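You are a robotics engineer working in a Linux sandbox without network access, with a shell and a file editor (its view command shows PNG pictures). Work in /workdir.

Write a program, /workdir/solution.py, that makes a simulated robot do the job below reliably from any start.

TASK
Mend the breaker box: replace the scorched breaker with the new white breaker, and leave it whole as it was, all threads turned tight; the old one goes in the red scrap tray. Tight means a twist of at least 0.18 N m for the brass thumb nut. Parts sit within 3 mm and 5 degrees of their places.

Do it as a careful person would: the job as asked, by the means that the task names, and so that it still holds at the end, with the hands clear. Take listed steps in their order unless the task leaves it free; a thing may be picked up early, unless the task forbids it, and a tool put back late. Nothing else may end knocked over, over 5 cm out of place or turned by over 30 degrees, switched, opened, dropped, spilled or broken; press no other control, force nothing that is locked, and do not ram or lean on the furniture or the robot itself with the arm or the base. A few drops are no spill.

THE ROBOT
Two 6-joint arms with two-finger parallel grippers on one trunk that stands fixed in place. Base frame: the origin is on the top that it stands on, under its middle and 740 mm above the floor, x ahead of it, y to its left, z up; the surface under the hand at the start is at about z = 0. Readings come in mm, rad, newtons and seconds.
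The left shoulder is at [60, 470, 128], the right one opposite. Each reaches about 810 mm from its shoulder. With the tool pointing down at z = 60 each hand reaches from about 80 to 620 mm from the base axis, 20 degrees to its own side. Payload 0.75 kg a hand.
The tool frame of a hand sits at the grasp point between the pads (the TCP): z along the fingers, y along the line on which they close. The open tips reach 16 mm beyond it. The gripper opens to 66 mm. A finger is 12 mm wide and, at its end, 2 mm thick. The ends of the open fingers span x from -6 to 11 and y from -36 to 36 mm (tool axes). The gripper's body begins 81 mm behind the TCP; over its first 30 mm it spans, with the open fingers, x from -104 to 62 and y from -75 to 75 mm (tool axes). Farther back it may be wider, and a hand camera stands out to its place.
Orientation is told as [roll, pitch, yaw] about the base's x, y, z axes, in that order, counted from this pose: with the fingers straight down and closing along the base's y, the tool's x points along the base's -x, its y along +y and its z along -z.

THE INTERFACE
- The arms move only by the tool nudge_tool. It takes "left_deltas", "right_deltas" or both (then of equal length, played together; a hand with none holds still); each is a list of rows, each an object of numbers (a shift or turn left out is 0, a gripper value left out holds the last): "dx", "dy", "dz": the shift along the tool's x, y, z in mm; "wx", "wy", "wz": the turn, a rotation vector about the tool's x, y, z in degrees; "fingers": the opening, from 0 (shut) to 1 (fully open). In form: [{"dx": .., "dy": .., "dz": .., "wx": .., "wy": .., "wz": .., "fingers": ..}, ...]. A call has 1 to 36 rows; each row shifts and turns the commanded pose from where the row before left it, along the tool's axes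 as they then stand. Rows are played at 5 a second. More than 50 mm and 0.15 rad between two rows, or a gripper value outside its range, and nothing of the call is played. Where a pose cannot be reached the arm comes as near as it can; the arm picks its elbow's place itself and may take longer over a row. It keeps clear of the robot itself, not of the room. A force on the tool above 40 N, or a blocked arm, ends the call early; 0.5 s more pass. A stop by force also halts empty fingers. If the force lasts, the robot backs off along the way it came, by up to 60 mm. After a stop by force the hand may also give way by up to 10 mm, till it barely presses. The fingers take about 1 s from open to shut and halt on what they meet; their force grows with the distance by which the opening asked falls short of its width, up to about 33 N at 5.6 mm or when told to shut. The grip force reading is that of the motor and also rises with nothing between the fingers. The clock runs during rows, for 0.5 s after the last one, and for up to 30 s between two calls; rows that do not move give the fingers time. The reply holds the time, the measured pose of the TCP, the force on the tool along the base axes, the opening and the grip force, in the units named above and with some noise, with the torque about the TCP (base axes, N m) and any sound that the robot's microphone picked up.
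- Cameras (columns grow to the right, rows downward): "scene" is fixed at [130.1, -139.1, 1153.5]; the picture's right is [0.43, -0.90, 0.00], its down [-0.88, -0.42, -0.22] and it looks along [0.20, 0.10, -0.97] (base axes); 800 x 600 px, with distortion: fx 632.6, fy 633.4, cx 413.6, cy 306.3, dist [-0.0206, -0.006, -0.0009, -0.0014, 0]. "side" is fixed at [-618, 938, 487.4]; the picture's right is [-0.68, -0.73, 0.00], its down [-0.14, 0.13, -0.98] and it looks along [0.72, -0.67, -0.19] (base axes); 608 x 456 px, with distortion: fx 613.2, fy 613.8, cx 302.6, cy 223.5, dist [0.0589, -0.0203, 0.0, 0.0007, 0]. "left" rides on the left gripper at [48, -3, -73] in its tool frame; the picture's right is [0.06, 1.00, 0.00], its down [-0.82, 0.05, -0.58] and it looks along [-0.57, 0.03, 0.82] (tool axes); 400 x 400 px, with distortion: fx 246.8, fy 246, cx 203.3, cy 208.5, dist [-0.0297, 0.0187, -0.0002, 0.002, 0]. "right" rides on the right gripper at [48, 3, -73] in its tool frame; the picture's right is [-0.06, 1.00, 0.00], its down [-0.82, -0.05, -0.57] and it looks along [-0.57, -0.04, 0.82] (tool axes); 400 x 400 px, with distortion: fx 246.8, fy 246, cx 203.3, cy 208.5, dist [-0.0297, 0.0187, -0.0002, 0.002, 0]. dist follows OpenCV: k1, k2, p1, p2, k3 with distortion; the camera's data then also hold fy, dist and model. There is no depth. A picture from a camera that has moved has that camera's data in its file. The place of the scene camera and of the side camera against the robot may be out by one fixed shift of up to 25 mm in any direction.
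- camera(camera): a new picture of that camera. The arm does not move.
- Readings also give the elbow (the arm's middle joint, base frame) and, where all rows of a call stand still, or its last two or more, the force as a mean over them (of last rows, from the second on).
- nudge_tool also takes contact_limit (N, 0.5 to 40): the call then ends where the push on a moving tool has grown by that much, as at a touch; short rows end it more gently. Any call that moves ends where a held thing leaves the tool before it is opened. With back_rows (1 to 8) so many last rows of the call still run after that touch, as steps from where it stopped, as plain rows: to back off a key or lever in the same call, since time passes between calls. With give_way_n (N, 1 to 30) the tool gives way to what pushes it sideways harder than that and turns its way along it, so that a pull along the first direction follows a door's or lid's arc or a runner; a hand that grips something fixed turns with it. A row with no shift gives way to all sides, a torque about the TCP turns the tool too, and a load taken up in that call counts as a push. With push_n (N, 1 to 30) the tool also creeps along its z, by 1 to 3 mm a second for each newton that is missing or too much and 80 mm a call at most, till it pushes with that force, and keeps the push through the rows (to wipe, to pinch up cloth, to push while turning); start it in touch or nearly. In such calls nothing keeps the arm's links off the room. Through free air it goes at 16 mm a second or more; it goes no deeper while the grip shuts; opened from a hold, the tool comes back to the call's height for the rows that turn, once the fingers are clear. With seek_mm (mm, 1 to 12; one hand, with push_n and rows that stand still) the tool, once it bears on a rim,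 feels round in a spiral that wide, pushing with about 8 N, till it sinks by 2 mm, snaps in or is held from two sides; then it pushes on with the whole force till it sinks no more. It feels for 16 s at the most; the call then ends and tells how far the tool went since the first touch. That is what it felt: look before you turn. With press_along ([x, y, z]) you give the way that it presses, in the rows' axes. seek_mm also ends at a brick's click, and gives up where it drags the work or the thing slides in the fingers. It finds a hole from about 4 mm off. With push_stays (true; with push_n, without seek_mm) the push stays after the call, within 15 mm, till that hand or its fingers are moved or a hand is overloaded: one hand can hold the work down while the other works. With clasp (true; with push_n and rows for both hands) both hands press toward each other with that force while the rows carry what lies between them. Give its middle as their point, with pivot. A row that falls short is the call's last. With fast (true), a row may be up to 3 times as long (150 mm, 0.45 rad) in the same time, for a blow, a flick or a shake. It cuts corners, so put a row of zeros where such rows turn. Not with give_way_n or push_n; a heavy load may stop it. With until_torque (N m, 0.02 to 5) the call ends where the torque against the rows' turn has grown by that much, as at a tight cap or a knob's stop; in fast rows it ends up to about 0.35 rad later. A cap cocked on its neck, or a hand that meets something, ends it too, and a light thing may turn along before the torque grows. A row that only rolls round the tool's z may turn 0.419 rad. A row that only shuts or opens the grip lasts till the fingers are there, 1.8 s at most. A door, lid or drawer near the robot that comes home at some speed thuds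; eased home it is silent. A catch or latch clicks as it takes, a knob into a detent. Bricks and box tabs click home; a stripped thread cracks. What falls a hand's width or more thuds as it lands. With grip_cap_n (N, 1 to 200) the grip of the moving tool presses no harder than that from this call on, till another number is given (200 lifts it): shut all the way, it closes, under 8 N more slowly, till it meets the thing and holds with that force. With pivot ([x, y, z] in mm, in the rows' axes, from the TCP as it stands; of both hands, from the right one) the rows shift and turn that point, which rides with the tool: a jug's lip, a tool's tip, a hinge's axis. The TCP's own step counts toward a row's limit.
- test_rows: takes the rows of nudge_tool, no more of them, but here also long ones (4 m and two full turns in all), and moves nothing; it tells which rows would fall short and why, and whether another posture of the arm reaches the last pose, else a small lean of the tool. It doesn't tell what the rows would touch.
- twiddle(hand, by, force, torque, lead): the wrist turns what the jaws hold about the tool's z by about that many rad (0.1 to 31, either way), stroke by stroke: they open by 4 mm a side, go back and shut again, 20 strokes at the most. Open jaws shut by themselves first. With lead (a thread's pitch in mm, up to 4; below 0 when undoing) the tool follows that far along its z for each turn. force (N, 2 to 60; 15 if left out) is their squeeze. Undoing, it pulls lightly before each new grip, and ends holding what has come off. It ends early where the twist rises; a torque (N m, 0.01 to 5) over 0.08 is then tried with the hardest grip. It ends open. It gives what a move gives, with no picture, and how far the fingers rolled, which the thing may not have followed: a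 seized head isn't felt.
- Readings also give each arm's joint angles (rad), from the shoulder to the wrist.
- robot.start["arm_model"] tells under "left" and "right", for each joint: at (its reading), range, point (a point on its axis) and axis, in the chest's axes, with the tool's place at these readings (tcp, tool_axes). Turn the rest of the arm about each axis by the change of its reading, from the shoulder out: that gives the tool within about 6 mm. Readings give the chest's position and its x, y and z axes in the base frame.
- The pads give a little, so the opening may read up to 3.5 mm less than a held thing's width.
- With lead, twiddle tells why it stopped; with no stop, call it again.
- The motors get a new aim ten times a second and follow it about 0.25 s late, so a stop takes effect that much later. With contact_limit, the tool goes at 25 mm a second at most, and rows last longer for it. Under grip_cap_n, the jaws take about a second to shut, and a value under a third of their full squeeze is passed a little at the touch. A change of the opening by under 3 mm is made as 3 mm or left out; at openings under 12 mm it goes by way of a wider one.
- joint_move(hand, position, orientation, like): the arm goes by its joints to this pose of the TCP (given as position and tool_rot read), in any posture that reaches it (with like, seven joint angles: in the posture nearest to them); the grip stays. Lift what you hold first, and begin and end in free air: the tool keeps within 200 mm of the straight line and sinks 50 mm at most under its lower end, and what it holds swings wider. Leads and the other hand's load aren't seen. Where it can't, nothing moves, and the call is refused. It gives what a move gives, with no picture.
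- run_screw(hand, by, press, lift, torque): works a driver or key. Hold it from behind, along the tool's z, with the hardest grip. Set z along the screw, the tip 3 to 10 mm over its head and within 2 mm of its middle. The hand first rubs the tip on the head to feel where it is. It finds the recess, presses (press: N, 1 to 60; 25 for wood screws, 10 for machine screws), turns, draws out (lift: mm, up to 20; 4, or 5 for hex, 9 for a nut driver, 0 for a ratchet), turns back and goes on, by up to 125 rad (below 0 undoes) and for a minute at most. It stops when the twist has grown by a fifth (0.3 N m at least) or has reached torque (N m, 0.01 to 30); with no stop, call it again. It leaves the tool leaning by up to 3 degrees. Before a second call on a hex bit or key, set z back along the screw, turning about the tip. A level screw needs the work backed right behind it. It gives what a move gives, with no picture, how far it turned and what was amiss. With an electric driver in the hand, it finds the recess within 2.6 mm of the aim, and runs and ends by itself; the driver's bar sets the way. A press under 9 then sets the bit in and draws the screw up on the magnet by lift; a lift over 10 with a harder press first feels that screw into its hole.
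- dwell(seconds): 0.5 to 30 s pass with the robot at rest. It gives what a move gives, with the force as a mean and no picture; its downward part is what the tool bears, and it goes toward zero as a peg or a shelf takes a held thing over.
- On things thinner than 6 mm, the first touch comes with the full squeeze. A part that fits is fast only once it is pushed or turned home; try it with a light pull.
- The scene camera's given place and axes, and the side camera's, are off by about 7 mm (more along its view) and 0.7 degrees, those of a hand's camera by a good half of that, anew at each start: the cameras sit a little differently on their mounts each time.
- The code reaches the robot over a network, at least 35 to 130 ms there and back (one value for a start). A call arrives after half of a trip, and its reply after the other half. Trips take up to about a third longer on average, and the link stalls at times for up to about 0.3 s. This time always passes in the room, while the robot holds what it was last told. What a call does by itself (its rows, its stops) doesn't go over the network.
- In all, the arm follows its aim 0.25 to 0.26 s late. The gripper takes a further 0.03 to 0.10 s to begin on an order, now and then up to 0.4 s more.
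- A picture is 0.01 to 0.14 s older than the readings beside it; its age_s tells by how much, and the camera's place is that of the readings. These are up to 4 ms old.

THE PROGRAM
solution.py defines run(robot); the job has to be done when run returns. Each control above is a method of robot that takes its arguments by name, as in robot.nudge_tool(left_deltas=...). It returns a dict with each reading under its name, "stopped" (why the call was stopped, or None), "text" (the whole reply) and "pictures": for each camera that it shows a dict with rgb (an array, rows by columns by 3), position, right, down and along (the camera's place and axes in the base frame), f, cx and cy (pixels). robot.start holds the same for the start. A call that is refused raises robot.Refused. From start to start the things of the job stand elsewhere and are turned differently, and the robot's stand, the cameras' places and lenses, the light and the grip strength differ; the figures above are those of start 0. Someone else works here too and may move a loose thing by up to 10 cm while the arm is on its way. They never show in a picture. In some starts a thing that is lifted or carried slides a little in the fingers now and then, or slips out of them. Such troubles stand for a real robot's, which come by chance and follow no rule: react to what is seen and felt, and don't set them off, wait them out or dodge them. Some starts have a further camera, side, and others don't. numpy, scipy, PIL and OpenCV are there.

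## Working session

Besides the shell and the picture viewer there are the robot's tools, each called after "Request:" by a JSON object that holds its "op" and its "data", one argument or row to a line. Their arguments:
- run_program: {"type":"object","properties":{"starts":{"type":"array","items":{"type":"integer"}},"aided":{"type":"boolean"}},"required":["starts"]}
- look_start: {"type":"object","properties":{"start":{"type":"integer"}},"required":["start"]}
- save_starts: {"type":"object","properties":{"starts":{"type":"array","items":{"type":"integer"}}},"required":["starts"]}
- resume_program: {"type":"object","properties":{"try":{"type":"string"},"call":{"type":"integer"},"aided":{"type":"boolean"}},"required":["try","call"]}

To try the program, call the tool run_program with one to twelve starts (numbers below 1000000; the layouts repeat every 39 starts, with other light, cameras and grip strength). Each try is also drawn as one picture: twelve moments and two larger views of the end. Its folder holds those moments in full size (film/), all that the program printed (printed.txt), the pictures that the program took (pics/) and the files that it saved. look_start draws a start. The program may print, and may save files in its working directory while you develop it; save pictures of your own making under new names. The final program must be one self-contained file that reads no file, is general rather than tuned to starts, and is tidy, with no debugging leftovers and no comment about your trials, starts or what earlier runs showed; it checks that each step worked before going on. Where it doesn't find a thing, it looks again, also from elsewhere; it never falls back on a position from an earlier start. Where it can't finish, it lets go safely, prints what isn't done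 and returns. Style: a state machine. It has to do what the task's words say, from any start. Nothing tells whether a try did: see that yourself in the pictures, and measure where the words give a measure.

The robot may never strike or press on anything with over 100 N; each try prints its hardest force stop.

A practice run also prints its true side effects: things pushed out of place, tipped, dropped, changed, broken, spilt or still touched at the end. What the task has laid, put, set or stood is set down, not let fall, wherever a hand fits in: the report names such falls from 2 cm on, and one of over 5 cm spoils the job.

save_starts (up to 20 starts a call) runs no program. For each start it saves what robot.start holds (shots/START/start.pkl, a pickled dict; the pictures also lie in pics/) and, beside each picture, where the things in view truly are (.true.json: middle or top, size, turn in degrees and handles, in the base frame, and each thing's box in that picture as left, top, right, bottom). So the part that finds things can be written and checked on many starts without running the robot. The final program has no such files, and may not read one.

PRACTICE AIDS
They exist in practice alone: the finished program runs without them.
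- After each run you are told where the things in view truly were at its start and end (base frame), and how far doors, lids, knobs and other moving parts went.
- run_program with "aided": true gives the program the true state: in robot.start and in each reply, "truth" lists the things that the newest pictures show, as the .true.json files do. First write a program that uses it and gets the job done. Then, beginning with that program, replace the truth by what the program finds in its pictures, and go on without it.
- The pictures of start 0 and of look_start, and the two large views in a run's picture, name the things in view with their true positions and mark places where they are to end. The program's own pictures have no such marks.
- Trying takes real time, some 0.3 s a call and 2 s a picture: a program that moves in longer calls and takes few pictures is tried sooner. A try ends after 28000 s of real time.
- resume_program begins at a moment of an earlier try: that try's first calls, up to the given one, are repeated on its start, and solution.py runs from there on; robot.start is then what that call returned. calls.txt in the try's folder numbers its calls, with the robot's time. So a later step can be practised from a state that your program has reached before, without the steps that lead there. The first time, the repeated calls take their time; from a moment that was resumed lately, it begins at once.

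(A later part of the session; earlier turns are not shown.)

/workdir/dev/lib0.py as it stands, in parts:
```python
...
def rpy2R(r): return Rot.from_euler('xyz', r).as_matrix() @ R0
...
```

```bash
cd /workdir; ls runs; ls runs/*start1; cut -c1-220 runs/*start1/printed.txt
```

```text
003_start0
004_start1
004_start2
004_start5
calls.txt
film
film.png
log.pkl
pics
printed.txt
solution.py
box t 20.9 left p [329.4  79.6 172.1] rpy [ -0.17  14.61 -69.79] p-cmd [-0.6 -0.4  2.1] r-cmd [-0.42  0.02  0.26] f [ 4.1 -6.   3.6] tq [0.14 0.22 0.  ] w 66.1 g 0.1 stop None
box t 22.3 left p [318.4  36.9 122.5] rpy [  0.    1.2 -60.1] p-cmd [ 0.4  0.9 -7.5] r-cmd [ 1.04  0.6  -0.1 ] f [  8.  -14.5   1.8] tq [ 0.22  0.04 -0.01] w 66.1 g 0.0 stop None
box t 24.1 left p [317.9  36.  121.3] rpy [ -0.57   0.69 -89.61] p-cmd [-0.1  0.  -8.7] r-cmd [0.69 0.58 0.39] f [  7.1 -12.1   0.6] tq [ 0.16  0.2  -0.04] w 66.1 g 0.1 stop None
box t 48.4 right p [ 329.5 -202.6  200.4] rpy [-0.11 15.47 69.5 ] p-cmd [-0.5 -2.6  0.4] r-cmd [-0.48  0.06 -0.47] f [-5.8 -5.5 -2.5] tq [-0.14  0.26 -0.08] w 65.8 g 0.0 stop None
box t 49.9 right p [ 329.8 -109.1  197.5] rpy [-0.52 24.24 60.79] p-cmd [-0.2 -9.1 -2.5] r-cmd [ 0.43 -0.78  1.01] f [ -8.2 -12.   -4.8] tq [ 0.14 -0.16  0.01] w 65.8 g 0.0 stop None
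box t 52.5 right p [318.8 -52.4 156.8] rpy [-0.57 25.1   0.92] p-cmd [  0.8  -7.4 -13.2] r-cmd [-0.52  0.09  1.16] f [13.9 16.1  3.6] tq [-0.31  0.12  0.12] w 65.8 g 0.1 stop None
box t 54.1 right p [250.4 -53.4 129.3] rpy [-0.57 -0.23  1.09] p-cmd [  0.4  -8.4 -10.7] r-cmd [-0.57 -0.23  1.09] f [ 4.8 10.9  0.5] tq [-0.2   0.2   0.02] w 65.8 g 0.0 stop None
box t 55.9 right p [ 250.9 -109.   131.3] rpy [-0.52 -0.29 35.7 ] p-cmd [ 0.9 -9.  -8.7] r-cmd [-0.25 -0.53  0.69] f [ 5.  10.2  1.1] tq [-0.27  0.1   0.01] w 65.8 g 0.1 stop None
box t 58.3 right p [ 320.4 -178.2  131.9] rpy [-0.17  0.   90.58] p-cmd [ 2.4 -8.2 -8.1] r-cmd [ 0.   -0.17  0.58] f [6.5 8.5 0.7] tq [-0.25  0.1   0.01] w 65.8 g 0.0 stop None
box t 60.3 right p [ 381.5 -147.6  138.1] rpy [ -0.92   0.23 130.58] p-cmd [ 1.5 -7.6 -1.9] r-cmd [ 0.42 -0.85  0.58] f [-7.1 -7.3 -2.2] tq [ 0.27 -0.15 -0.01] w 65.8 g 0.1 stop None
box t 62.3 right p [402.9 -88.7 139. ] rpy [ -0.63   0.69 170.4 ] p-cmd [ 2.9 -8.7 -1. ] r-cmd [ 0.5  -0.78  0.4 ] f [ -7.6 -10.3  -3.6] tq [ 0.18 -0.19  0.01] w 65.8 g 0.0 stop None
box t 65.5 right p [320.7 -53.9 128.9] rpy [-0.11  0.8  90.81] p-cmd [  2.7  -8.9 -11.1] r-cmd [-0.8  -0.12  0.81] f [ 8.4 13.5  1.1] tq [-0.27  0.11  0.01] w 65.8 g 0.2 stop None
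step 0 2 t 66.3 right p [320.6 -53.9 129. ] rpy [-0.06  0.69 90.76] p-cmd [  0.6  -8.9 -11. ] r-cmd [-0.69 -0.06  0.76] f [ 2.6  4.4 -1.6] tq [-0.12  0.02  0.03] w 65.8 g 0.1 stop None
step 0 4 t 67.0 right p [321.3 -54.6 129.3] rpy [-0.17  0.69 90.7 ] p-cmd [ -0.7  -9.6 -10.7] r-cmd [-0.69 -0.18  0.7 ] f [ 0.3 -0.4 -3.3] tq [ 0.01 -0.05  0.  ] w 65.8 g 0.1 stop None
step 0 6 t 67.8 right p [324.2 -53.9 132.6] rpy [-0.4   0.29 90.7 ] p-cmd [ 0.2 -8.9 -7.4] r-cmd [-0.28 -0.4   0.7 ] f [-3.4 -4.2 -3.8] tq [ 0.17 -0.2   0.  ] w 65.8 g 0.1 stop None
step 0 8 t 68.5 right p [325.9 -54.2 133.9] rpy [-0.52  0.23 90.7 ] p-cmd [-0.1 -9.2 -6.1] r-cmd [-0.23 -0.52  0.7 ] f [-3.2 -5.5 -3.6] tq [ 0.22 -0.21 -0.04] w 65.8 g 0.2 stop None
step 0 10 t 69.3 right p [327.  -54.5 134.5] rpy [-0.52  0.11 90.7 ] p-cmd [-1.  -9.5 -5.5] r-cmd [-0.11 -0.52  0.7 ] f [-5.2 -5.9 -4.2] tq [ 0.2  -0.17 -0.03] w 65.8 g 0.0 stop None
step 0 12 t 70.0 right p [329.  -54.6 136.1] rpy [-0.69 -0.11 90.58] p-cmd [-1.  -9.6 -3.9] r-cmd [ 0.12 -0.69  0.58] f [-6.1 -8.6 -2.2] tq [ 0.16 -0.17 -0.02] w 65.8 g 0.1 stop None
step 0 10 t 70.8 right p [329.  -54.6 136.2] rpy [-0.69 -0.11 90.7 ] p-cmd [ 1.  -9.6 -3.8] r-cmd [ 0.12 -0.69  0.7 ] f [0.3 1.3 1.8] tq [-0.17  0.01  0.  ] w 65.8 g 0.0 stop None
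step 0 8 t 71.6 right p [327.4 -54.4 135.3] rpy [-0.57  0.11 90.7 ] p-cmd [ 1.4 -9.4 -4.7] r-cmd [-0.11 -0.57  0.7 ] f [4.2 7.  1.9] tq [-0.25  0.13  0.02] w 65.8 g 0.1 stop None
step 0 6 t 72.3 right p [326.  -54.1 133.9] rpy [-0.52  0.23 90.81] p-cmd [ 2.  -9.1 -6.1] r-cmd [-0.23 -0.52  0.81] f [5.3 8.1 2.6] tq [-0.26  0.08  0.02] w 65.8 g 0.1 stop None
step 0 4 t 73.1 right p [324.4 -54.2 133.1] rpy [-0.4   0.29 90.81] p-cmd [ 2.4 -9.2 -6.9] r-cmd [-0.28 -0.4   0.81] f [5.7 8.9 1.7] tq [-0.28  0.14  0.01] w 65.8 g 0.1 stop None
step 0 2 t 73.8 right p [323.1 -54.  131.5] rpy [-0.29  0.52 90.81] p-cmd [ 3.1 -9.  -8.5] r-cmd [-0.51 -0.29  0.82] f [6.9 9.8 1.6] tq [-0.3  0.1  0. ] w 65.8 g 0.0 stop None
step 0 0 t 74.6 right p [320.5 -54.  129.2] rpy [-0.17  0.57 90.81] p-cmd [  2.5  -9.  -10.8] r-cmd [-0.57 -0.18  0.81] f [ 7.6 12.1  1. ] tq [-0.28  0.1   0.02] w 65.8 g 0.1 stop None
step 0 -2 t 75.4 right p [319.1 -53.8 128.1] rpy [-0.11  0.69 90.81] p-cmd [  3.1  -8.8 -11.9] r-cmd [-0.69 -0.12  0.81] f [ 8.7 12.5  2.1] tq [-0.19  0.09 -0.02] w 65.8 g 0.0 stop None
step 0 -4 t 76.1 right p [316.4 -53.6 128.4] rpy [-0.11  0.69 90.81] p-cmd [  2.4  -8.6 -11.6] r-cmd [-0.69 -0.12  0.81] f [ 8.8 12.8  0.8] tq [-0.25  0.14  0.03] w 65.8 g 0.1 stop None
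step 0 -6 t 76.9 right p [314.7 -54.5 128.1] rpy [-0.11  0.69 90.81] p-cmd [  2.7  -9.5 -11.9] r-cmd [-0.69 -0.12  0.81] f [ 8.9 12.2  0.3] tq [-0.23  0.1   0.02] w 65.8 g 0.2 stop None
step 0 -8 t 77.6 right p [311.6 -53.7 128.5] rpy [-0.11  0.69 90.81] p-cmd [  1.6  -8.7 -11.5] r-cmd [-0.69 -0.12  0.81] f [ 8.3 12.9  1.2] tq [-0.21  0.13  0.02] w 65.8 g 0.1 stop None
step 0 -10 t 78.4 right p [311.1 -53.6 128.7] rpy [-0.11  0.69 90.7 ] p-cmd [  3.1  -8.6 -11.3] r-cmd [-0.69 -0.12  0.7 ] f [ 7.3 12.6  1. ] tq [-0.24  0.15 -0.01] w 65.8 g 0.1 stop None
step 0 -12 t 79.1 right p [309.  -54.1 128.5] rpy [-0.11  0.8  90.81] p-cmd [  3.   -9.1 -11.5] r-cmd [-0.8  -0.12  0.81] f [ 7.7 11.8  1.3] tq [-0.23  0.14  0.  ] w 65.8 g 0.0 stop None
step 0 -10 t 79.9 right p [308.5 -54.  128.7] rpy [-0.11  0.69 90.7 ] p-cmd [  0.5  -9.  -11.3] r-cmd [-0.69 -0.12  0.7 ] f [ 5.4  6.7 -0.3] tq [-0.12  0.09  0.  ] w 65.8 g 0.1 stop None
step 0 -8 t 80.7 right p [309.9 -54.5 129. ] rpy [-0.11  0.69 90.7 ] p-cmd [ -0.1  -9.5 -11. ] r-cmd [-0.69 -0.12  0.7 ] f [-0.4 -1.6 -3.6] tq [ 0.11 -0.07 -0.05] w 65.8 g 0.0 stop None
step 0 -6 t 81.4 right p [312.  -54.  131.4] rpy [-0.29  0.4  90.7 ] p-cmd [ 0.  -9.  -8.6] r-cmd [-0.4  -0.29  0.7 ] f [-1.3 -1.7 -2.3] tq [ 0.18 -0.08 -0.01] w 65.8 g 0.1 stop None
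step 0 -4 t 82.2 right p [313.9 -54.2 132.6] rpy [-0.46  0.17 90.7 ] p-cmd [-0.1 -9.2 -7.4] r-cmd [-0.17 -0.46  0.7 ] f [-2.7 -4.7 -4. ] tq [ 0.26 -0.17 -0.01] w 65.8 g 0.1 stop None
step 0 -2 t 82.9 right p [315.5 -54.2 134.5] rpy [-0.57  0.   90.58] p-cmd [-0.5 -9.2 -5.5] r-cmd [ 0.   -0.57  0.58] f [-3.8 -5.6 -4.5] tq [ 0.24 -0.16 -0.02] w 65.8 g 0.1 stop None
step 0 0 t 83.7 right p [317.8 -54.2 135.8] rpy [-0.69 -0.06 90.7 ] p-cmd [-0.2 -9.2 -4.2] r-cmd [ 0.06 -0.69  0.7 ] f [-5.9 -8.  -3.7] tq [ 0.24 -0.17  0.01] w 65.8 g 0.2 stop None
step 1 2 t 84.5 right p [318.7 -53.1 138.5] rpy [-0.8  -0.4  90.58] p-cmd [  0.7 -10.1  -1.5] r-cmd [ 0.41 -0.8   0.58] f [-6.4 -9.9 -3. ] tq [ 0.24 -0.14 -0.01] w 65.8 g 0.1 stop None
step 1 4 t 85.2 right p [319.6 -51.1 138. ] rpy [-0.8  -0.4  90.58] p-cmd [  1.6 -10.1  -2. ] r-cmd [ 0.41 -0.8   0.58] f [-6.2 -9.8 -2.8] tq [ 0.21 -0.14  0.04] w 65.8 g 0.0 stop None
step 1 6 t 86.0 right p [319.6 -49.9 137.9] rpy [-0.8 -0.4 90.7] p-cmd [  1.6 -10.9  -2.1] r-cmd [ 0.41 -0.8   0.7 ] f [ -6.3 -10.2  -2.9] tq [ 0.21 -0.16  0.02] w 65.8 g 0.1 stop None
step 1 8 t 86.7 right p [319.7 -47.8 137.5] rpy [-0.8  -0.29 90.81] p-cmd [  1.7 -10.8  -2.5] r-cmd [ 0.29 -0.8   0.81] f [ -6.3 -10.   -2.1] tq [ 0.28 -0.14  0.02] w 65.8 g 0.1 stop None
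step 1 10 t 87.5 right p [319.5 -45.8 138. ] rpy [-0.8  -0.29 90.81] p-cmd [  1.5 -10.8  -2. ] r-cmd [ 0.29 -0.8   0.81] f [ -6.  -10.5  -2.6] tq [ 0.25 -0.15  0.02] w 65.8 g 0.1 stop None
step 1 12 t 88.2 right p [319.2 -43.6 137.8] rpy [-0.8  -0.29 90.81] p-cmd [  1.2 -10.6  -2.2] r-cmd [ 0.29 -0.8   0.81] f [ -6.1 -10.7  -2.5] tq [ 0.23 -0.14  0.03] w 65.8 g 0.0 stop None
step 1 10 t 89.0 right p [319.1 -43.7 137.5] rpy [-0.69 -0.29 90.81] p-cmd [ 1.1 -8.7 -2.5] r-cmd [ 0.29 -0.69  0.81] f [2.8 3.4 3. ] tq [-0.19  0.12  0.04] w 65.8 g 0.0 stop None
step 1 8 t 89.8 right p [318.  -45.2 133.7] rpy [-0.46  0.11 90.81] p-cmd [ 0.  -8.2 -6.3] r-cmd [-0.11 -0.46  0.81] f [4.5 6.6 2.6] tq [-0.22  0.12  0.  ] w 65.8 g 0.0 stop None
step 1 6 t 90.6 right p [317.1 -46.8 130.2] rpy [-0.29  0.52 90.81] p-cmd [-0.9 -7.8 -9.8] r-cmd [-0.51 -0.29  0.82] f [ 5.8 11.2  2.4] tq [-0.24  0.17  0.  ] w 65.8 g 0.0 stop None
step 1 4 t 91.3 right p [317.5 -48.7 128. ] rpy [-0.11  0.69 90.7 ] p-cmd [ -0.5  -7.7 -12. ] r-cmd [-0.69 -0.12  0.7 ] f [ 7.2 12.4  1.6] tq [-0.26  0.15  0.02] w 65.8 g 0.0 stop None
step 1 2 t 92.1 right p [317.7 -49.9 127.6] rpy [-0.11  0.8  90.7 ] p-cmd [ -0.3  -6.9 -12.4] r-cmd [-0.8  -0.12  0.7 ] f [ 8.  13.2  1. ] tq [-0.27  0.13 -0.06] w 65.8 g 0.0 stop None
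step 1 0 t 92.8 right p [319.4 -52.9 128.5] rpy [-0.11  0.69 90.58] p-cmd [  1.4  -7.9 -11.5] r-cmd [-0.69 -0.12  0.59] f [ 7.6 13.9  1.9] tq [-0.21  0.08  0.02] w 65.8 g 0.2 stop None
step 1 -2 t 93.6 right p [318.9 -54.8 128.1] rpy [-0.11  0.69 90.7 ] p-cmd [  0.9  -7.8 -11.9] r-cmd [-0.69 -0.12  0.7 ] f [ 7.5 12.4  0.6] tq [-0.27  0.14 -0.01] w 65.8 g 0.1 stop None
step 1 -4 t 94.4 right p [318.8 -55.9 128.4] rpy [-0.11  0.69 90.7 ] p-cmd [  0.8  -6.9 -11.6] r-cmd [-0.69 -0.12  0.7 ] f [ 7.8 13.2  1.5] tq [-0.23  0.13 -0.01] w 65.8 g 0.1 stop None
step 1 -6 t 95.3 right p [318.9 -59.2 128.7] rpy [-0.11  0.69 90.7 ] p-cmd [  0.9  -8.2 -11.3] r-cmd [-0.69 -0.12  0.7 ] f [ 7.9 12.6  1.3] tq [-0.23  0.13 -0.01] w 65.8 g 0.0 stop None
step 1 -8 t 96.0 right p [318.7 -60.2 128.6] rpy [-0.11  0.69 90.7 ] p-cmd [  0.7  -7.2 -11.4] r-cmd [-0.69 -0.12  0.7 ] f [ 8.4 12.3  1.1] tq [-0.27  0.14 -0.02] w 65.8 g 0.0 stop None
step 1 -10 t 96.8 right p [319.1 -62.5 128.6] rpy [-0.11  0.8  90.7 ] p-cmd [  1.1  -7.5 -11.4] r-cmd [-0.8  -0.12  0.7 ] f [ 7.6 11.9  0.6] tq [-0.25  0.14 -0.06] w 65.8 g 0.0 stop None
step 1 -12 t 97.5 right p [318.2 -63.8 129.7] rpy [-0.11  0.69 90.7 ] p-cmd [  0.2  -6.8 -10.3] r-cmd [-0.69 -0.12  0.7 ] f [ 8.1 12.4  0.6] tq [-0.25  0.14 -0.02] w 65.8 g 0.1 stop None
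step 1 -10 t 98.3 right p [318.1 -63.8 129.8] rpy [-0.11  0.69 90.7 ] p-cmd [  0.1  -8.8 -10.2] r-cmd [-0.69 -0.12  0.7 ] f [ 4.5  9.2 -0.3] tq [-0.23  0.11 -0.01] w 65.8 g 0.0 stop None
step 1 -8 t 99.1 right p [318.4 -63.6 130.3] rpy [-0.23  0.57 90.7 ] p-cmd [  0.4 -10.6  -9.7] r-cmd [-0.57 -0.23  0.7 ] f [-0.3 -1.  -3.2] tq [ 0.01 -0.07 -0.01] w 65.8 g 0.0 stop None
step 1 -6 t 99.8 right p [319.3 -62.  133.2] rpy [-0.4   0.23 90.7 ] p-cmd [  1.3 -11.   -6.8] r-cmd [-0.23 -0.4   0.7 ] f [-3.4 -4.6 -4.1] tq [ 0.23 -0.2  -0.01] w 65.8 g 0.1 stop None
step 1 -4 t 100.6 right p [319.1 -60.2 135.1] rpy [-0.63 -0.06 90.81] p-cmd [  1.1 -11.2  -4.9] r-cmd [ 0.06 -0.63  0.81] f [-3.6 -6.8 -3.3] tq [ 0.23 -0.17  0.06] w 65.8 g 0.0 stop None
step 1 -2 t 101.3 right p [319.1 -57.3 138.5] rpy [-0.8  -0.4  90.81] p-cmd [  1.1 -10.3  -1.5] r-cmd [ 0.41 -0.8   0.81] f [-6.4 -9.6 -2.7] tq [ 0.19 -0.16  0.  ] w 65.8 g 0.1 stop None
step 1 0 t 102.1 right p [319.2 -55.6 138.3] rpy [-0.8  -0.4  90.81] p-cmd [  1.2 -10.6  -1.7] r-cmd [ 0.41 -0.8   0.81] f [-5.6 -9.4 -3.2] tq [ 0.25 -0.16  0.02] w 65.8 g 0.0 stop None
step 2 2 t 102.9 right p [319.1 -55.5 139.1] rpy [-0.8  -0.29 90.81] p-cmd [  1.1 -10.5  -2.9] r-cmd [ 0.29 -0.8   0.81] f [ -5.5 -10.   -3.1] tq [ 0.24 -0.15 -0.01] w 65.8 g 0.1 stop None
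step 2 4 t 103.7 right p [319.  -55.5 141.2] rpy [-0.69 -0.23 90.81] p-cmd [  1.  -10.5  -2.8] r-cmd [ 0.23 -0.69  0.81] f [-4.9 -7.7 -3.4] tq [ 0.2  -0.17  0.  ] w 65.8 g 0.2 stop None
step 2 6 t 104.4 right p [319.4 -55.1 142.8] rpy [-0.69 -0.29 90.81] p-cmd [  1.4 -10.1  -3.2] r-cmd [ 0.29 -0.69  0.81] f [-5.4 -9.  -3.3] tq [ 0.23 -0.18  0.01] w 65.8 g 0.0 stop None
step 2 8 t 105.2 right p [319.3 -55.2 144.7] rpy [-0.69 -0.23 90.7 ] p-cmd [  1.3 -10.2  -3.3] r-cmd [ 0.23 -0.69  0.7 ] f [-5.7 -8.  -2.6] tq [ 0.23 -0.17  0.01] w 65.8 g 0.0 stop None
step 2 10 t 105.9 right p [319.3 -55.2 146.2] rpy [-0.69 -0.23 90.7 ] p-cmd [  1.3 -10.2  -3.8] r-cmd [ 0.23 -0.69  0.7 ] f [-4.5 -8.7 -3.3] tq [ 0.19 -0.14  0.  ] w 65.8 g 0.1 stop None
step 2 12 t 106.7 right p [319.1 -55.6 147. ] rpy [-0.57 -0.11 90.7 ] p-cmd [  1.1 -10.6  -5. ] r-cmd [ 0.12 -0.57  0.7 ] f [-3.8 -6.5 -3.4] tq [ 0.19 -0.16 -0.01] w 65.8 g 0.1 stop None
step 2 10 t 107.5 right p [319.4 -55.3 147.8] rpy [-0.57 -0.11 90.7 ] p-cmd [  1.4 -10.3  -2.2] r-cmd [ 0.12 -0.57  0.7 ] f [-3.3 -5.4 -1.9] tq [ 0.04 -0.01  0.01] w 65.8 g 0.1 stop None
step 2 8 t 108.2 right p [319.6 -54.4 147.8] rpy [-0.8  -0.29 90.7 ] p-cmd [ 1.6 -9.4 -0.2] r-cmd [ 0.29 -0.8   0.7 ] f [1.  0.8 2.6] tq [-0.26  0.14 -0.02] w 65.8 g 0.0 stop None
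step 2 6 t 109.0 right p [319.4 -53.7 146.9] rpy [-0.92 -0.52 90.81] p-cmd [ 1.4 -8.7  0.9] r-cmd [ 0.52 -0.91  0.81] f [1.4 3.  3.1] tq [-0.24  0.15  0.03] w 65.8 g 0.0 stop None
step 2 4 t 109.8 right p [319.1 -54.  144.1] rpy [-0.8  -0.4  90.81] p-cmd [ 1.1 -9.   0.1] r-cmd [ 0.41 -0.8   0.81] f [1.1 1.6 3.2] tq [-0.26  0.1   0.  ] w 65.8 g 0.2 stop None
step 2 2 t 110.5 right p [319.2 -53.6 143.7] rpy [-0.92 -0.52 90.81] p-cmd [ 1.2 -8.6  1.7] r-cmd [ 0.52 -0.91  0.81] f [1.3 1.6 3.7] tq [-0.27  0.13  0.06] w 65.8 g 0.1 stop None
step 2 0 t 111.3 right p [319.5 -53.1 142.3] rpy [-1.03 -0.57 90.81] p-cmd [ 1.5 -8.1  2.3] r-cmd [ 0.58 -1.03  0.81] f [0.2 0.5 2.1] tq [-0.27  0.11  0.01] w 65.8 g 0.1 stop None
step 2 -2 t 112.1 right p [319.3 -53.3 140.1] rpy [-0.92 -0.57 90.81] p-cmd [ 1.3 -8.3  2.1] r-cmd [ 0.58 -0.91  0.81] f [-0.5  1.2  3.5] tq [-0.28  0.14  0.02] w 65.8 g 0.0 stop None
step 2 -4 t 112.8 right p [319.  -53.8 137.8] rpy [-0.92 -0.52 90.81] p-cmd [ 1.  -8.8  1.8] r-cmd [ 0.52 -0.91  0.81] f [0.8 2.2 4. ] tq [-0.2   0.13  0.01] w 65.8 g 0.0 stop None
step 2 -6 t 113.6 right p [319.5 -53.1 136.2] rpy [-0.92 -0.57 90.81] p-cmd [ 1.5 -8.1  2.2] r-cmd [ 0.58 -0.91  0.81] f [0.9 1.9 3.8] tq [-0.22  0.17  0.01] w 65.8 g 0.0 stop None
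step 2 -8 t 114.3 right p [319.2 -53.5 133.4] rpy [-0.92 -0.52 90.81] p-cmd [ 1.2 -8.5  1.4] r-cmd [ 0.52 -0.91  0.81] f [1.1 1.2 4. ] tq [-0.24  0.13  0.01] w 65.8 g 0.1 stop None
step 2 -10 t 115.1 right p [319.1 -53.2 131.7] rpy [-0.92 -0.57 90.81] p-cmd [ 1.1 -8.2  1.7] r-cmd [ 0.58 -0.91  0.81] f [1.1 1.8 3.5] tq [-0.28  0.14  0.03] w 65.8 g 0.0 stop None
step 2 -12 t 115.8 right p [319.4 -53.3 130.8] rpy [-0.92 -0.57 90.81] p-cmd [ 1.4 -8.3  2.8] r-cmd [ 0.58 -0.91  0.81] f [0.5 1.2 3.4] tq [-0.26  0.12  0.  ] w 65.8 g 0.1 stop None
step 2 -10 t 116.7 right p [319.4 -53.3 130.7] rpy [-0.92 -0.57 90.81] p-cmd [ 1.4 -8.3  0.7] r-cmd [ 0.58 -0.91  0.81] f [-0.7 -3.1  1.8] tq [0.02 0.   0.  ] w 65.8 g 0.0 stop None
step 2 -8 t 117.4 right p [319.2 -53.7 130.6] rpy [-0.92 -0.52 90.81] p-cmd [ 1.2 -8.7 -1.4] r-cmd [ 0.52 -0.91  0.81] f [-4.4 -5.1 -2.4] tq [ 0.22 -0.15  0.01] w 65.8 g 0.0 stop None
step 2 -6 t 118.2 right p [318.5 -54.8 130.7] rpy [-0.69 -0.17 90.81] p-cmd [ 0.5 -9.8 -3.3] r-cmd [ 0.18 -0.69  0.81] f [-4.8 -8.1 -2.7] tq [ 0.22 -0.15 -0.01] w 65.8 g 0.1 stop None
step 2 -4 t 118.9 right p [318.4 -55.2 131.4] rpy [-0.57 -0.11 90.81] p-cmd [  0.4 -10.2  -4.6] r-cmd [ 0.12 -0.57  0.81] f [-4.3 -6.8 -4.1] tq [ 0.24 -0.14  0.01] w 65.8 g 0.2 stop None
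step 2 -2 t 119.7 right p [318.8 -54.6 133.8] rpy [-0.57 -0.11 90.81] p-cmd [ 0.8 -9.6 -4.2] r-cmd [ 0.12 -0.57  0.81] f [-5.1 -7.9 -2.2] tq [ 0.25 -0.13 -0.02] w 65.8 g 0.2 stop None
step 2 0 t 120.4 right p [318.5 -55.  133.9] rpy [-0.63  0.   90.81] p-cmd [  0.5 -10.   -6.1] r-cmd [ 0.   -0.63  0.81] f [-3.8 -7.  -3.5] tq [ 0.25 -0.15  0.  ] w 65.8 g 0.0 stop None
rot 0 0.75 t 121.2 right p [318.1 -53.7 134. ] rpy [-0.4  -0.4  90.81] p-cmd [ 0.1 -8.7 -6. ] r-cmd [-0.35 -0.4   0.81] f [3.2 4.9 1.5] tq [-0.3   0.08 -0.01] w 65.8 g 0.1 stop None
rot 0 1.50 t 122.1 right p [318.4 -52.6 132.5] rpy [-0.52 -0.8  90.81] p-cmd [ 0.4 -7.6 -7.5] r-cmd [-0.69 -0.52  0.8 ] f [ 6.5 10.4  1.7] tq [-0.27  0.1  -0.04] w 65.8 g 0.0 stop None
rot 0 2.25 t 122.8 right p [318.2 -53.  128.1] rpy [-0.23 -1.49 90.7 ] p-cmd [  0.2  -8.  -11.9] r-cmd [-0.76 -0.23  0.69] f [ 7.9 12.5  2.1] tq [-0.25  0.06 -0.02] w 65.8 g 0.1 stop None
rot 0 3.00 t 123.7 right p [318.5 -53.3 128.6] rpy [-0.17 -2.18 90.7 ] p-cmd [  0.5  -8.3 -11.4] r-cmd [-0.82 -0.18  0.69] f [ 6.7 12.   0.2] tq [-0.27  0.1  -0.02] w 65.8 g 0.1 stop None
rot 0 2.25 t 124.5 right p [318.1 -53.9 128.8] rpy [ 0.   -2.12 90.7 ] p-cmd [  0.1  -8.9 -11.2] r-cmd [-0.13 -0.    0.7 ] f [-1.1 -1.1 -4.4] tq [ 0.28 -0.08 -0.07] w 65.8 g 0.1 stop None
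rot 0 1.50 t 125.2 right p [318.8 -54.8 133.4] rpy [-0.23 -1.72 90.7 ] p-cmd [ 0.8 -9.8 -6.6] r-cmd [ 0.22 -0.23  0.69] f [-3.7 -5.6 -4. ] tq [ 0.27 -0.1   0.01] w 65.8 g 0.1 stop None
rot 0 0.75 t 126.0 right p [319.3 -54.6 138.4] rpy [-0.63 -1.43 90.81] p-cmd [ 1.3 -9.6 -1.6] r-cmd [ 0.69 -0.63  0.8 ] f [-5.8 -8.4 -3.7] tq [ 0.26 -0.09  0.02] w 65.8 g 0.1 stop None
rot 0 0.00 t 126.7 right p [318.4 -55.3 137.8] rpy [-0.57 -0.63 90.87] p-cmd [  0.4 -10.3  -2.2] r-cmd [ 0.63 -0.57  0.87] f [-5.9 -9.1 -2.6] tq [ 0.29 -0.06  0.  ] w 65.8 g 0.1 stop None
rot 0 -0.75 t 127.6 right p [318.8 -54.6 138.6] rpy [-0.92  0.17 90.99] p-cmd [ 0.8 -9.6 -1.4] r-cmd [ 0.59 -0.91  0.99] f [ -5.4 -10.5  -2.7] tq [ 0.31 -0.07  0.01] w 65.8 g 0.0 stop None
rot 0 -1.50 t 128.4 right p [319.1 -55.1 138.4] rpy [-0.8   1.03 90.53] p-cmd [  1.1 -10.1  -1.6] r-cmd [ 0.47 -0.8   0.55] f [ -6.3 -10.1  -2.9] tq [ 0.29 -0.05  0.  ] w 65.8 g 0.2 stop None
rot 0 -2.25 t 129.2 right p [319.2 -55.5 138.5] rpy [-0.69  1.72 90.53] p-cmd [  1.2 -10.5  -1.5] r-cmd [ 0.53 -0.68  0.55] f [ -6.4 -10.1  -3.3] tq [ 0.28 -0.04 -0.02] w 65.8 g 0.0 stop None
rot 0 -3.00 t 129.9 right p [319.7 -55.  138.1] rpy [-0.63  2.52 90.47] p-cmd [  1.7 -10.   -1.9] r-cmd [ 0.48 -0.63  0.5 ] f [ -6.2 -10.7  -3.3] tq [ 0.3  -0.06  0.02] w 65.8 g 0.1 stop None
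rot 0 -2.25 t 130.7 right p [319.7 -53.6 137.9] rpy [-0.63  2.06 90.47] p-cmd [ 1.7 -8.6 -2.1] r-cmd [ 0.19 -0.63  0.49] f [2.9 3.9 3.2] tq [-0.21  0.09 -0.01] w 65.8 g 0.1 stop None
rot 0 -1.50 t 131.7 right p [318.7 -52.8 132.4] rpy [-0.29  1.66 90.53] p-cmd [ 0.7 -7.8 -7.6] r-cmd [-0.16 -0.29  0.54] f [4.3 6.7 0.9] tq [-0.14  0.13 -0.01] w 65.8 g 0.1 stop None
rot 0 -0.75 t 132.4 right p [318.8 -53.  129.1] rpy [-0.4   1.66 90.47] p-cmd [  0.8  -8.  -10.9] r-cmd [-0.91 -0.4   0.48] f [ 7.1 12.6  2. ] tq [-0.3   0.07 -0.02] w 65.8 g 0.0 stop None
rot 0 0.00 t 133.2 right p [318.5 -52.6 128.3] rpy [-0.4   0.69 90.47] p-cmd [  0.5  -7.6 -11.7] r-cmd [-0.69 -0.4   0.47] f [ 7.3 12.2  0.6] tq [-0.3   0.07 -0.03] w 65.8 g 0.0 stop None
rot 1 0.75 t 134.0 right p [318.6 -54.2 129. ] rpy [ 0.52  0.57 90.41] p-cmd [  0.6  -9.2 -11. ] r-cmd [-0.57 -0.24  0.41] f [-1.7 -0.8 -4.5] tq [ 0.19 -0.24 -0.06] w 65.8 g 0.0 stop None
rot 1 1.50 t 134.7 right p [317.8 -54.  129.2] rpy [ 0.92  0.29 90.87] p-cmd [ -0.2  -9.  -10.8] r-cmd [-0.28 -0.59  0.87] f [ 0.  -0.1 -3.7] tq [ 0.2  -0.21 -0.03] w 65.8 g 0.1 stop None
rot 1 2.25 t 135.4 right p [318.  -54.3 134.4] rpy [ 1.49  0.11 90.81] p-cmd [ 0.  -9.3 -5.6] r-cmd [-0.11 -0.76  0.81] f [-3.6 -6.5 -4.2] tq [ 0.17 -0.21 -0.03] w 65.8 g 0.0 stop None
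rot 1 3.00 t 136.2 right p [317.5 -54.1 134.6] rpy [ 2.12 -0.17 90.7 ] p-cmd [-0.5 -9.1 -5.4] r-cmd [ 0.18 -0.88  0.7 ] f [-3.1 -5.6 -2.7] tq [ 0.22 -0.24  0.01] w 65.8 g 0.0 stop None
rot 1 2.25 t 137.0 right p [318.7 -54.1 135.6] rpy [ 1.78 -0.11 90.81] p-cmd [ 0.7 -9.1 -4.4] r-cmd [ 0.12 -0.47  0.81] f [-5.8 -7.7 -3. ] tq [ 0.31 -0.1   0.01] w 65.8 g 0.0 stop None
rot 1 1.50 t 137.9 right p [319.2 -53.7 134.7] rpy [ 1.09  0.   90.81] p-cmd [ 1.2 -8.7 -5.3] r-cmd [ 0.   -0.41  0.81] f [4.8 7.2 2.5] tq [-0.23  0.18  0.06] w 65.8 g 0.0 stop None
rot 1 0.75 t 138.6 right p [320.3 -53.5 132.9] rpy [ 0.57  0.   90.81] p-cmd [ 2.3 -8.5 -7.1] r-cmd [ 0.   -0.18  0.81] f [ 5.7 10.2  1.7] tq [-0.21  0.24  0.04] w 65.8 g 0.0 stop None
rot 1 0.00 t 139.4 right p [320.1 -54.4 128.9] rpy [-0.23  0.52 90.87] p-cmd [  2.1  -9.4 -11.1] r-cmd [-0.51 -0.23  0.87] f [ 8.4 13.1  1.2] tq [-0.22  0.21 -0.01] w 65.8 g 0.1 stop None
rot 1 -0.75 t 140.2 right p [318.9 -53.6 129.1] rpy [-0.52  0.52 90.99] p-cmd [  0.9  -8.6 -10.9] r-cmd [-0.52  0.23  0.98] f [ 8.1 13.3  1.4] tq [-0.17  0.19  0.  ] w 65.8 g 0.1 stop None
rot 1 -1.50 t 140.9 right p [319.3 -53.2 129. ] rpy [-1.32  0.4  90.47] p-cmd [  1.3  -8.2 -11. ] r-cmd [-0.4   0.18  0.47] f [ 8.  12.   0.6] tq [-0.19  0.21  0.01] w 65.8 g 0.1 stop None
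rot 1 -2.25 t 141.7 right p [319.9 -53.8 128.7] rpy [-2.12  0.4  90.47] p-cmd [  1.9  -8.8 -11.3] r-cmd [-0.4   0.13  0.47] f [ 8.6 12.5  1.4] tq [-0.19  0.22  0.04] w 65.8 g 0.0 stop None
rot 1 -3.00 t 142.4 right p [320.  -53.6 129. ] rpy [-2.92  0.8  90.58] p-cmd [  2.   -8.6 -11. ] r-cmd [-0.8   0.07  0.58] f [ 6.9 10.   1.6] tq [-0.14  0.19  0.  ] w 65.8 g 0.1 stop None
rot 1 -2.25 t 143.2 right p [318.7 -52.9 128.7] rpy [-2.69  0.52 90.58] p-cmd [  0.7  -7.9 -11.3] r-cmd [-0.51 -0.45  0.59] f [ 1.1  3.5 -2.7] tq [ 0.11 -0.2   0.01] w 65.8 g 0.0 stop None
rot 1 -1.50 t 144.0 right p [317.9 -54.  131.3] rpy [-1.89  0.57 90.58] p-cmd [-0.1 -9.  -8.7] r-cmd [-0.57 -0.39  0.59] f [-2.  -3.7 -4.1] tq [ 0.19 -0.25 -0.01] w 65.8 g 0.0 stop None
rot 1 -0.75 t 144.8 right p [318.  -54.6 132. ] rpy [-1.2   0.17 90.47] p-cmd [ 0.  -9.6 -8. ] r-cmd [-0.17 -0.45  0.47] f [-3.5 -4.  -4.7] tq [ 0.22 -0.18  0.01] w 65.8 g 0.1 stop None
rot 1 0.00 t 145.5 right p [318.6 -54.7 134.5] rpy [-0.57 -0.11 90.53] p-cmd [ 0.6 -9.7 -5.5] r-cmd [ 0.12 -0.57  0.53] f [-4.  -6.8 -3.2] tq [ 0.17 -0.21 -0.05] w 65.8 g 0.0 stop None
rot 2 0.75 t 146.3 right p [318.4 -55.2 136. ] rpy [-0.52  0.11 91.33] p-cmd [  0.4 -10.2  -4. ] r-cmd [-0.11 -0.52  0.58] f [-4.8 -8.2 -2.6] tq [ 0.23 -0.21 -0.04] w 65.8 g 0.1 stop None
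rot 2 1.50 t 147.3 right p [318.9 -54.4 136.8] rpy [-0.57 -0.11 92.19] p-cmd [ 0.9 -9.4 -3.2] r-cmd [ 0.13 -0.57  0.69] f [-0.5  0.8  1.5] tq [-0.22  0.18 -0.01] w 65.8 g 0.0 stop None
rot 2 2.25 t 148.0 right p [319.2 -54.6 136.8] rpy [-0.69  0.   92.48] p-cmd [ 1.2 -9.6 -3.2] r-cmd [ 0.03 -0.69  0.23] f [-1.8 -2.5 -0.5] tq [ 0.12 -0.14 -0.02] w 65.8 g 0.1 stop None
rot 2 3.00 t 148.8 right p [319.2 -54.6 136.8] rpy [-0.69  0.   93.33] p-cmd [ 1.2 -9.6 -3.2] r-cmd [ 0.04 -0.69  0.33] f [-1.4 -1.2 -0.4] tq [ 0.1  -0.08  0.02] w 65.8 g 0.0 stop None
rot 2 2.25 t 149.6 right p [319.2 -54.6 136.8] rpy [-0.69  0.   92.88] p-cmd [ 1.2 -9.6 -3.2] r-cmd [ 0.03 -0.69  0.63] f [-2.1 -2.8 -0.7] tq [ 0.18 -0.14  0.  ] w 65.8 g 0.1 stop None
rot 2 1.50 t 150.3 right p [319.2 -54.6 136.8] rpy [-0.69  0.   92.48] p-cmd [ 1.2 -9.6 -3.2] r-cmd [ 0.02 -0.69  0.98] f [-1.6 -2.8 -1. ] tq [ 0.15 -0.09  0.05] w 65.8 g 0.0 stop None
rot 2 0.75 t 151.1 right p [319.2 -54.5 136.8] rpy [-0.69  0.   91.67] p-cmd [ 1.2 -9.5 -3.2] r-cmd [ 0.01 -0.69  0.92] f [-3.6 -6.  -2. ] tq [ 0.21 -0.12  0.02] w 65.8 g 0.0 stop None
rot 2 0.00 t 151.8 right p [319.2 -54.5 136.8] rpy [-0.69 -0.11 90.93] p-cmd [ 1.2 -9.5 -3.2] r-cmd [ 0.12 -0.69  0.93] f [-4.5 -6.  -3.1] tq [ 0.19 -0.14  0.  ] w 65.8 g 0.0 stop None
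rot 2 -0.75 t 152.6 right p [319.2 -54.5 136.9] rpy [-0.69 -0.11 90.01] p-cmd [ 1.2 -9.5 -3.1] r-cmd [ 0.11 -0.69  0.76] f [-1.2 -2.4 -1.1] tq [ 0.17 -0.1   0.  ] w 65.8 g 0.1 stop None
rot 2 -1.50 t 153.4 right p [319.2 -54.5 136.9] rpy [-0.74 -0.11 89.5 ] p-cmd [ 1.2 -9.5 -3.1] r-cmd [ 0.1  -0.75  1.  ] f [-1.5 -2.7 -1.1] tq [ 0.1  -0.1   0.02] w 65.8 g 0.1 stop None
rot 2 -2.25 t 154.1 right p [319.2 -54.4 136.9] rpy [-0.69 -0.06 88.69] p-cmd [ 1.2 -9.4 -3.1] r-cmd [ 0.04 -0.69  0.94] f [-1.3 -2.8 -1.4] tq [ 0.12 -0.11  0.03] w 65.8 g 0.1 stop None
rot 2 -3.00 t 154.9 right p [319.2 -54.4 136.9] rpy [-0.69 -0.11 88.01] p-cmd [ 1.2 -9.4 -3.1] r-cmd [ 0.08 -0.69  1.01] f [-1.6 -3.5 -0.9] tq [ 0.15 -0.12  0.03] w 65.8 g 0.2 stop None
rot 2 -2.25 t 155.7 right p [319.2 -54.4 136.9] rpy [-0.69 -0.11 88.01] p-cmd [ 1.2 -9.4 -3.1] r-cmd [ 0.09 -0.69  0.26] f [-1.6 -3.1  0.3] tq [ 0.1  -0.07 -0.01] w 65.8 g 0.0 stop None
rot 2 -1.50 t 156.4 right p [319.2 -54.4 136.9] rpy [-0.69 -0.11 88.81] p-cmd [ 1.2 -9.4 -3.1] r-cmd [ 0.1  -0.69  0.31] f [-3.2 -5.6 -1.8] tq [ 0.18 -0.16  0.01] w 65.8 g 0.0 stop None
rot 2 -0.75 t 157.2 right p [319.2 -54.3 137. ] rpy [-0.69 -0.11 89.67] p-cmd [ 1.2 -9.3 -3. ] r-cmd [ 0.11 -0.69  0.42] f [-3.1 -5.  -2.4] tq [ 0.19 -0.15  0.02] w 65.8 g 0.0 stop None
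rot 2 0.00 t 157.9 right p [319.2 -54.3 137. ] rpy [-0.69 -0.11 90.58] p-cmd [ 1.2 -9.3 -3. ] r-cmd [ 0.12 -0.69  0.58] f [-2.4 -2.9 -0.5] tq [-0.03 -0.03  0.03] w 65.8 g 0.0 stop None
```

```bash
cd /workdir; cat > dev/kin0.py <<'EOF'
import sys; sys.path.insert(0,'/workdir/dev')
from lib0 import *
J6=[0,1,3,4,5,6]
class Kin:
    def __init__(s,start,side):
        m=start['arm_model'][side]; c=np.array([0,0,128.])
        s.at=np.array(m['at'])[J6]; s.pt=np.array(m['point'])[J6]+c; s.ax=np.array(m['axis'])[J6]; s.ax/=np.linalg.norm(s.ax,axis=1)[:,None]
        s.p=np.array(m['tcp'])+c; s.R=Rot.from_matrix(np.array(m['tool_axes']).T).as_matrix()
    def fk(s,q):
        R=np.eye(3);t=np.zeros(3);A=[];P=[]
        for a,p,d in zip(s.ax,s.pt,q-s.at):
            A.append(R@a);P.append(R@p+t)
            r=Rot.from_rotvec(a*d).as_matrix(); t=t+R@(p-r@p); R=R@r
        p=R@s.p+t; A=np.array(A);P=np.array(P)
        return p,R@s.R,np.vstack([np.cross(A,p-P).T,A.T])
    def ik(s,p,R,q):
        for i in range(30):
            p1,R1,J=s.fk(q); e=np.r_[p-p1,Rot.from_matrix(R@R1.T).as_rotvec()]
            q=q+np.clip(np.linalg.solve(J,e),-.3,.3)
            if np.abs(e).max()<1e-5:break
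        return q
EOF
cat > tmp/t.py <<'EOF'
import sys; sys.path.insert(0,'/workdir/dev')
from kin0 import *
import matplotlib
EOF
python3 tmp/t.py 2>&1 | tail -1
cat > tmp/t.py <<'EOF'
import sys; sys.path.insert(0,'/workdir/dev')
from kin0 import *
for st in (1,2,5):
    log=pickle.load(open(f'runs/004_start{st}/log.pkl','rb')); S=log[0]['rep']; K=Kin(S,'right')
    cp=np.array(S['right_position']);cR=rpy2R(S['right_tool_rot']); E=[];F=[]
    for l in log[1:]:
        if 'right_deltas' not in l['kw']: continue
        for r in l['kw']['right_deltas']:
            cp=cp+cR@[r.get(k,0) for k in('dx','dy','dz')]; cR=cR@Rot.from_rotvec(np.radians([r.get(k,0) for k in('wx','wy','wz')])).as_matrix()
        rep=l['rep']; 
        extra=[x for x in rep['text'].split('\n') if not x.startswith(('left_','right_','chest','time_s','right joints'))]
        if extra and st==1: print(extra, {k:v for k,v in rep.items() if not k.startswith(('left_','right_','chest','time_s','right joints','text'))})
        q=np.array(rep['right_joint angles'])[J6]; p=np.array(rep['right_position']);R=rpy2R(rep['right_tool_rot'])
        F.append(K.fk(q)[0]-p)
        if l['tag']=='step':
            qm=K.ik(p,R,q); qc=K.ik(cp+[0,-9,0],cR,q); E.append(np.degrees(qm-qc))
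    E=np.array(E); print(st,'fk err',np.abs(F).max(0)); print(np.percentile(E,[2,10,50,90,98],axis=0))
EOF
python3 tmp/t.py
```

```text
ModuleNotFoundError: No module named 'matplotlib'
['right hand out of reach, approached as far as the arm can: row 4 (row 4: joint 5 at its end (1 is at the shoulder); short by 9.0 mm and 0.017 rad)'] {'stopped': None, 'right hand out of reach, approached as far as the arm can': 'row 4 (row 4: joint 5 at its end (1 is at the shoulder); short by 9.0 mm and 0.017 rad)', 'pictures': {}}
1 fk err [0.74 0.55 1.05]
[[-0.12 -0.75  0.31 -0.71 -1.77 -0.93]
 [-0.08 -0.62  0.45 -0.57 -1.62 -0.85]
 [ 0.08 -0.2   0.95 -0.48 -1.19 -0.62]
 [ 0.27  0.97  1.53 -0.34 -0.95 -0.28]
 [ 0.35  1.12  1.71 -0.05 -0.79 -0.1 ]]
2 fk err [0.58 0.75 0.94]
[[-0.26 -1.44  0.87 -0.59 -2.35 -1.37]
 [-0.17 -1.29  1.18 -0.42 -2.28 -1.29]
 [-0.   -0.71  1.77 -0.19 -1.79 -1.12]
 [ 0.31  0.33  2.43 -0.08 -1.51 -0.76]
 [ 0.37  0.53  2.58  0.14 -1.15 -0.57]]
5 fk err [0.79 0.7  0.95]
[[-0.12 -1.21  0.91 -0.9  -2.16 -1.15]
 [-0.07 -0.99  1.16 -0.75 -2.01 -0.98]
 [ 0.14 -0.56  1.59 -0.57 -1.47 -0.62]
 [ 0.32  0.58  2.29 -0.45 -1.2  -0.34]
 [ 0.39  0.7   2.48 -0.23 -0.84 -0.27]]
```

```bash
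cd /workdir; cat > tmp/t.py <<'EOF'
import pickle,cv2,numpy as np
log=pickle.load(open('runs/004_start1/log.pkl','rb'))
ims=[]
for l in log[1:]:
    if l['name']=='camera' and l['tag']=='fing':
        im=list(l['rep']['pictures'].values())[0]['rgb'][...,::-1]
        ims.append((255*(im/255.)**0.5).astype(np.uint8))
cv2.imwrite('tmp/a.png',np.vstack([np.hstack(ims[i:i+4]) for i in (0,4,8)]))
print(l['rep'].keys())
print([l for l in log if l['name']=='camera'][0]['rep']['text'])
EOF
python3 tmp/t.py
```

```text
dict_keys(['stopped', 'text', 'time_s', 'left_position', 'left_tool_rot', 'left_contact_force', 'left_wrist_torque', 'left_grip_width', 'left_grip_force', 'left_joint angles', 'left_elbow', 'right_position', 'right_tool_rot', 'right_contact_force', 'right_wrist_torque', 'right_grip_width', 'right_grip_force', 'right_joint angles', 'right_elbow', "right joints allow a turn about the tool's z of", 'chest position', 'chest axes', 'pictures'])
taken
```

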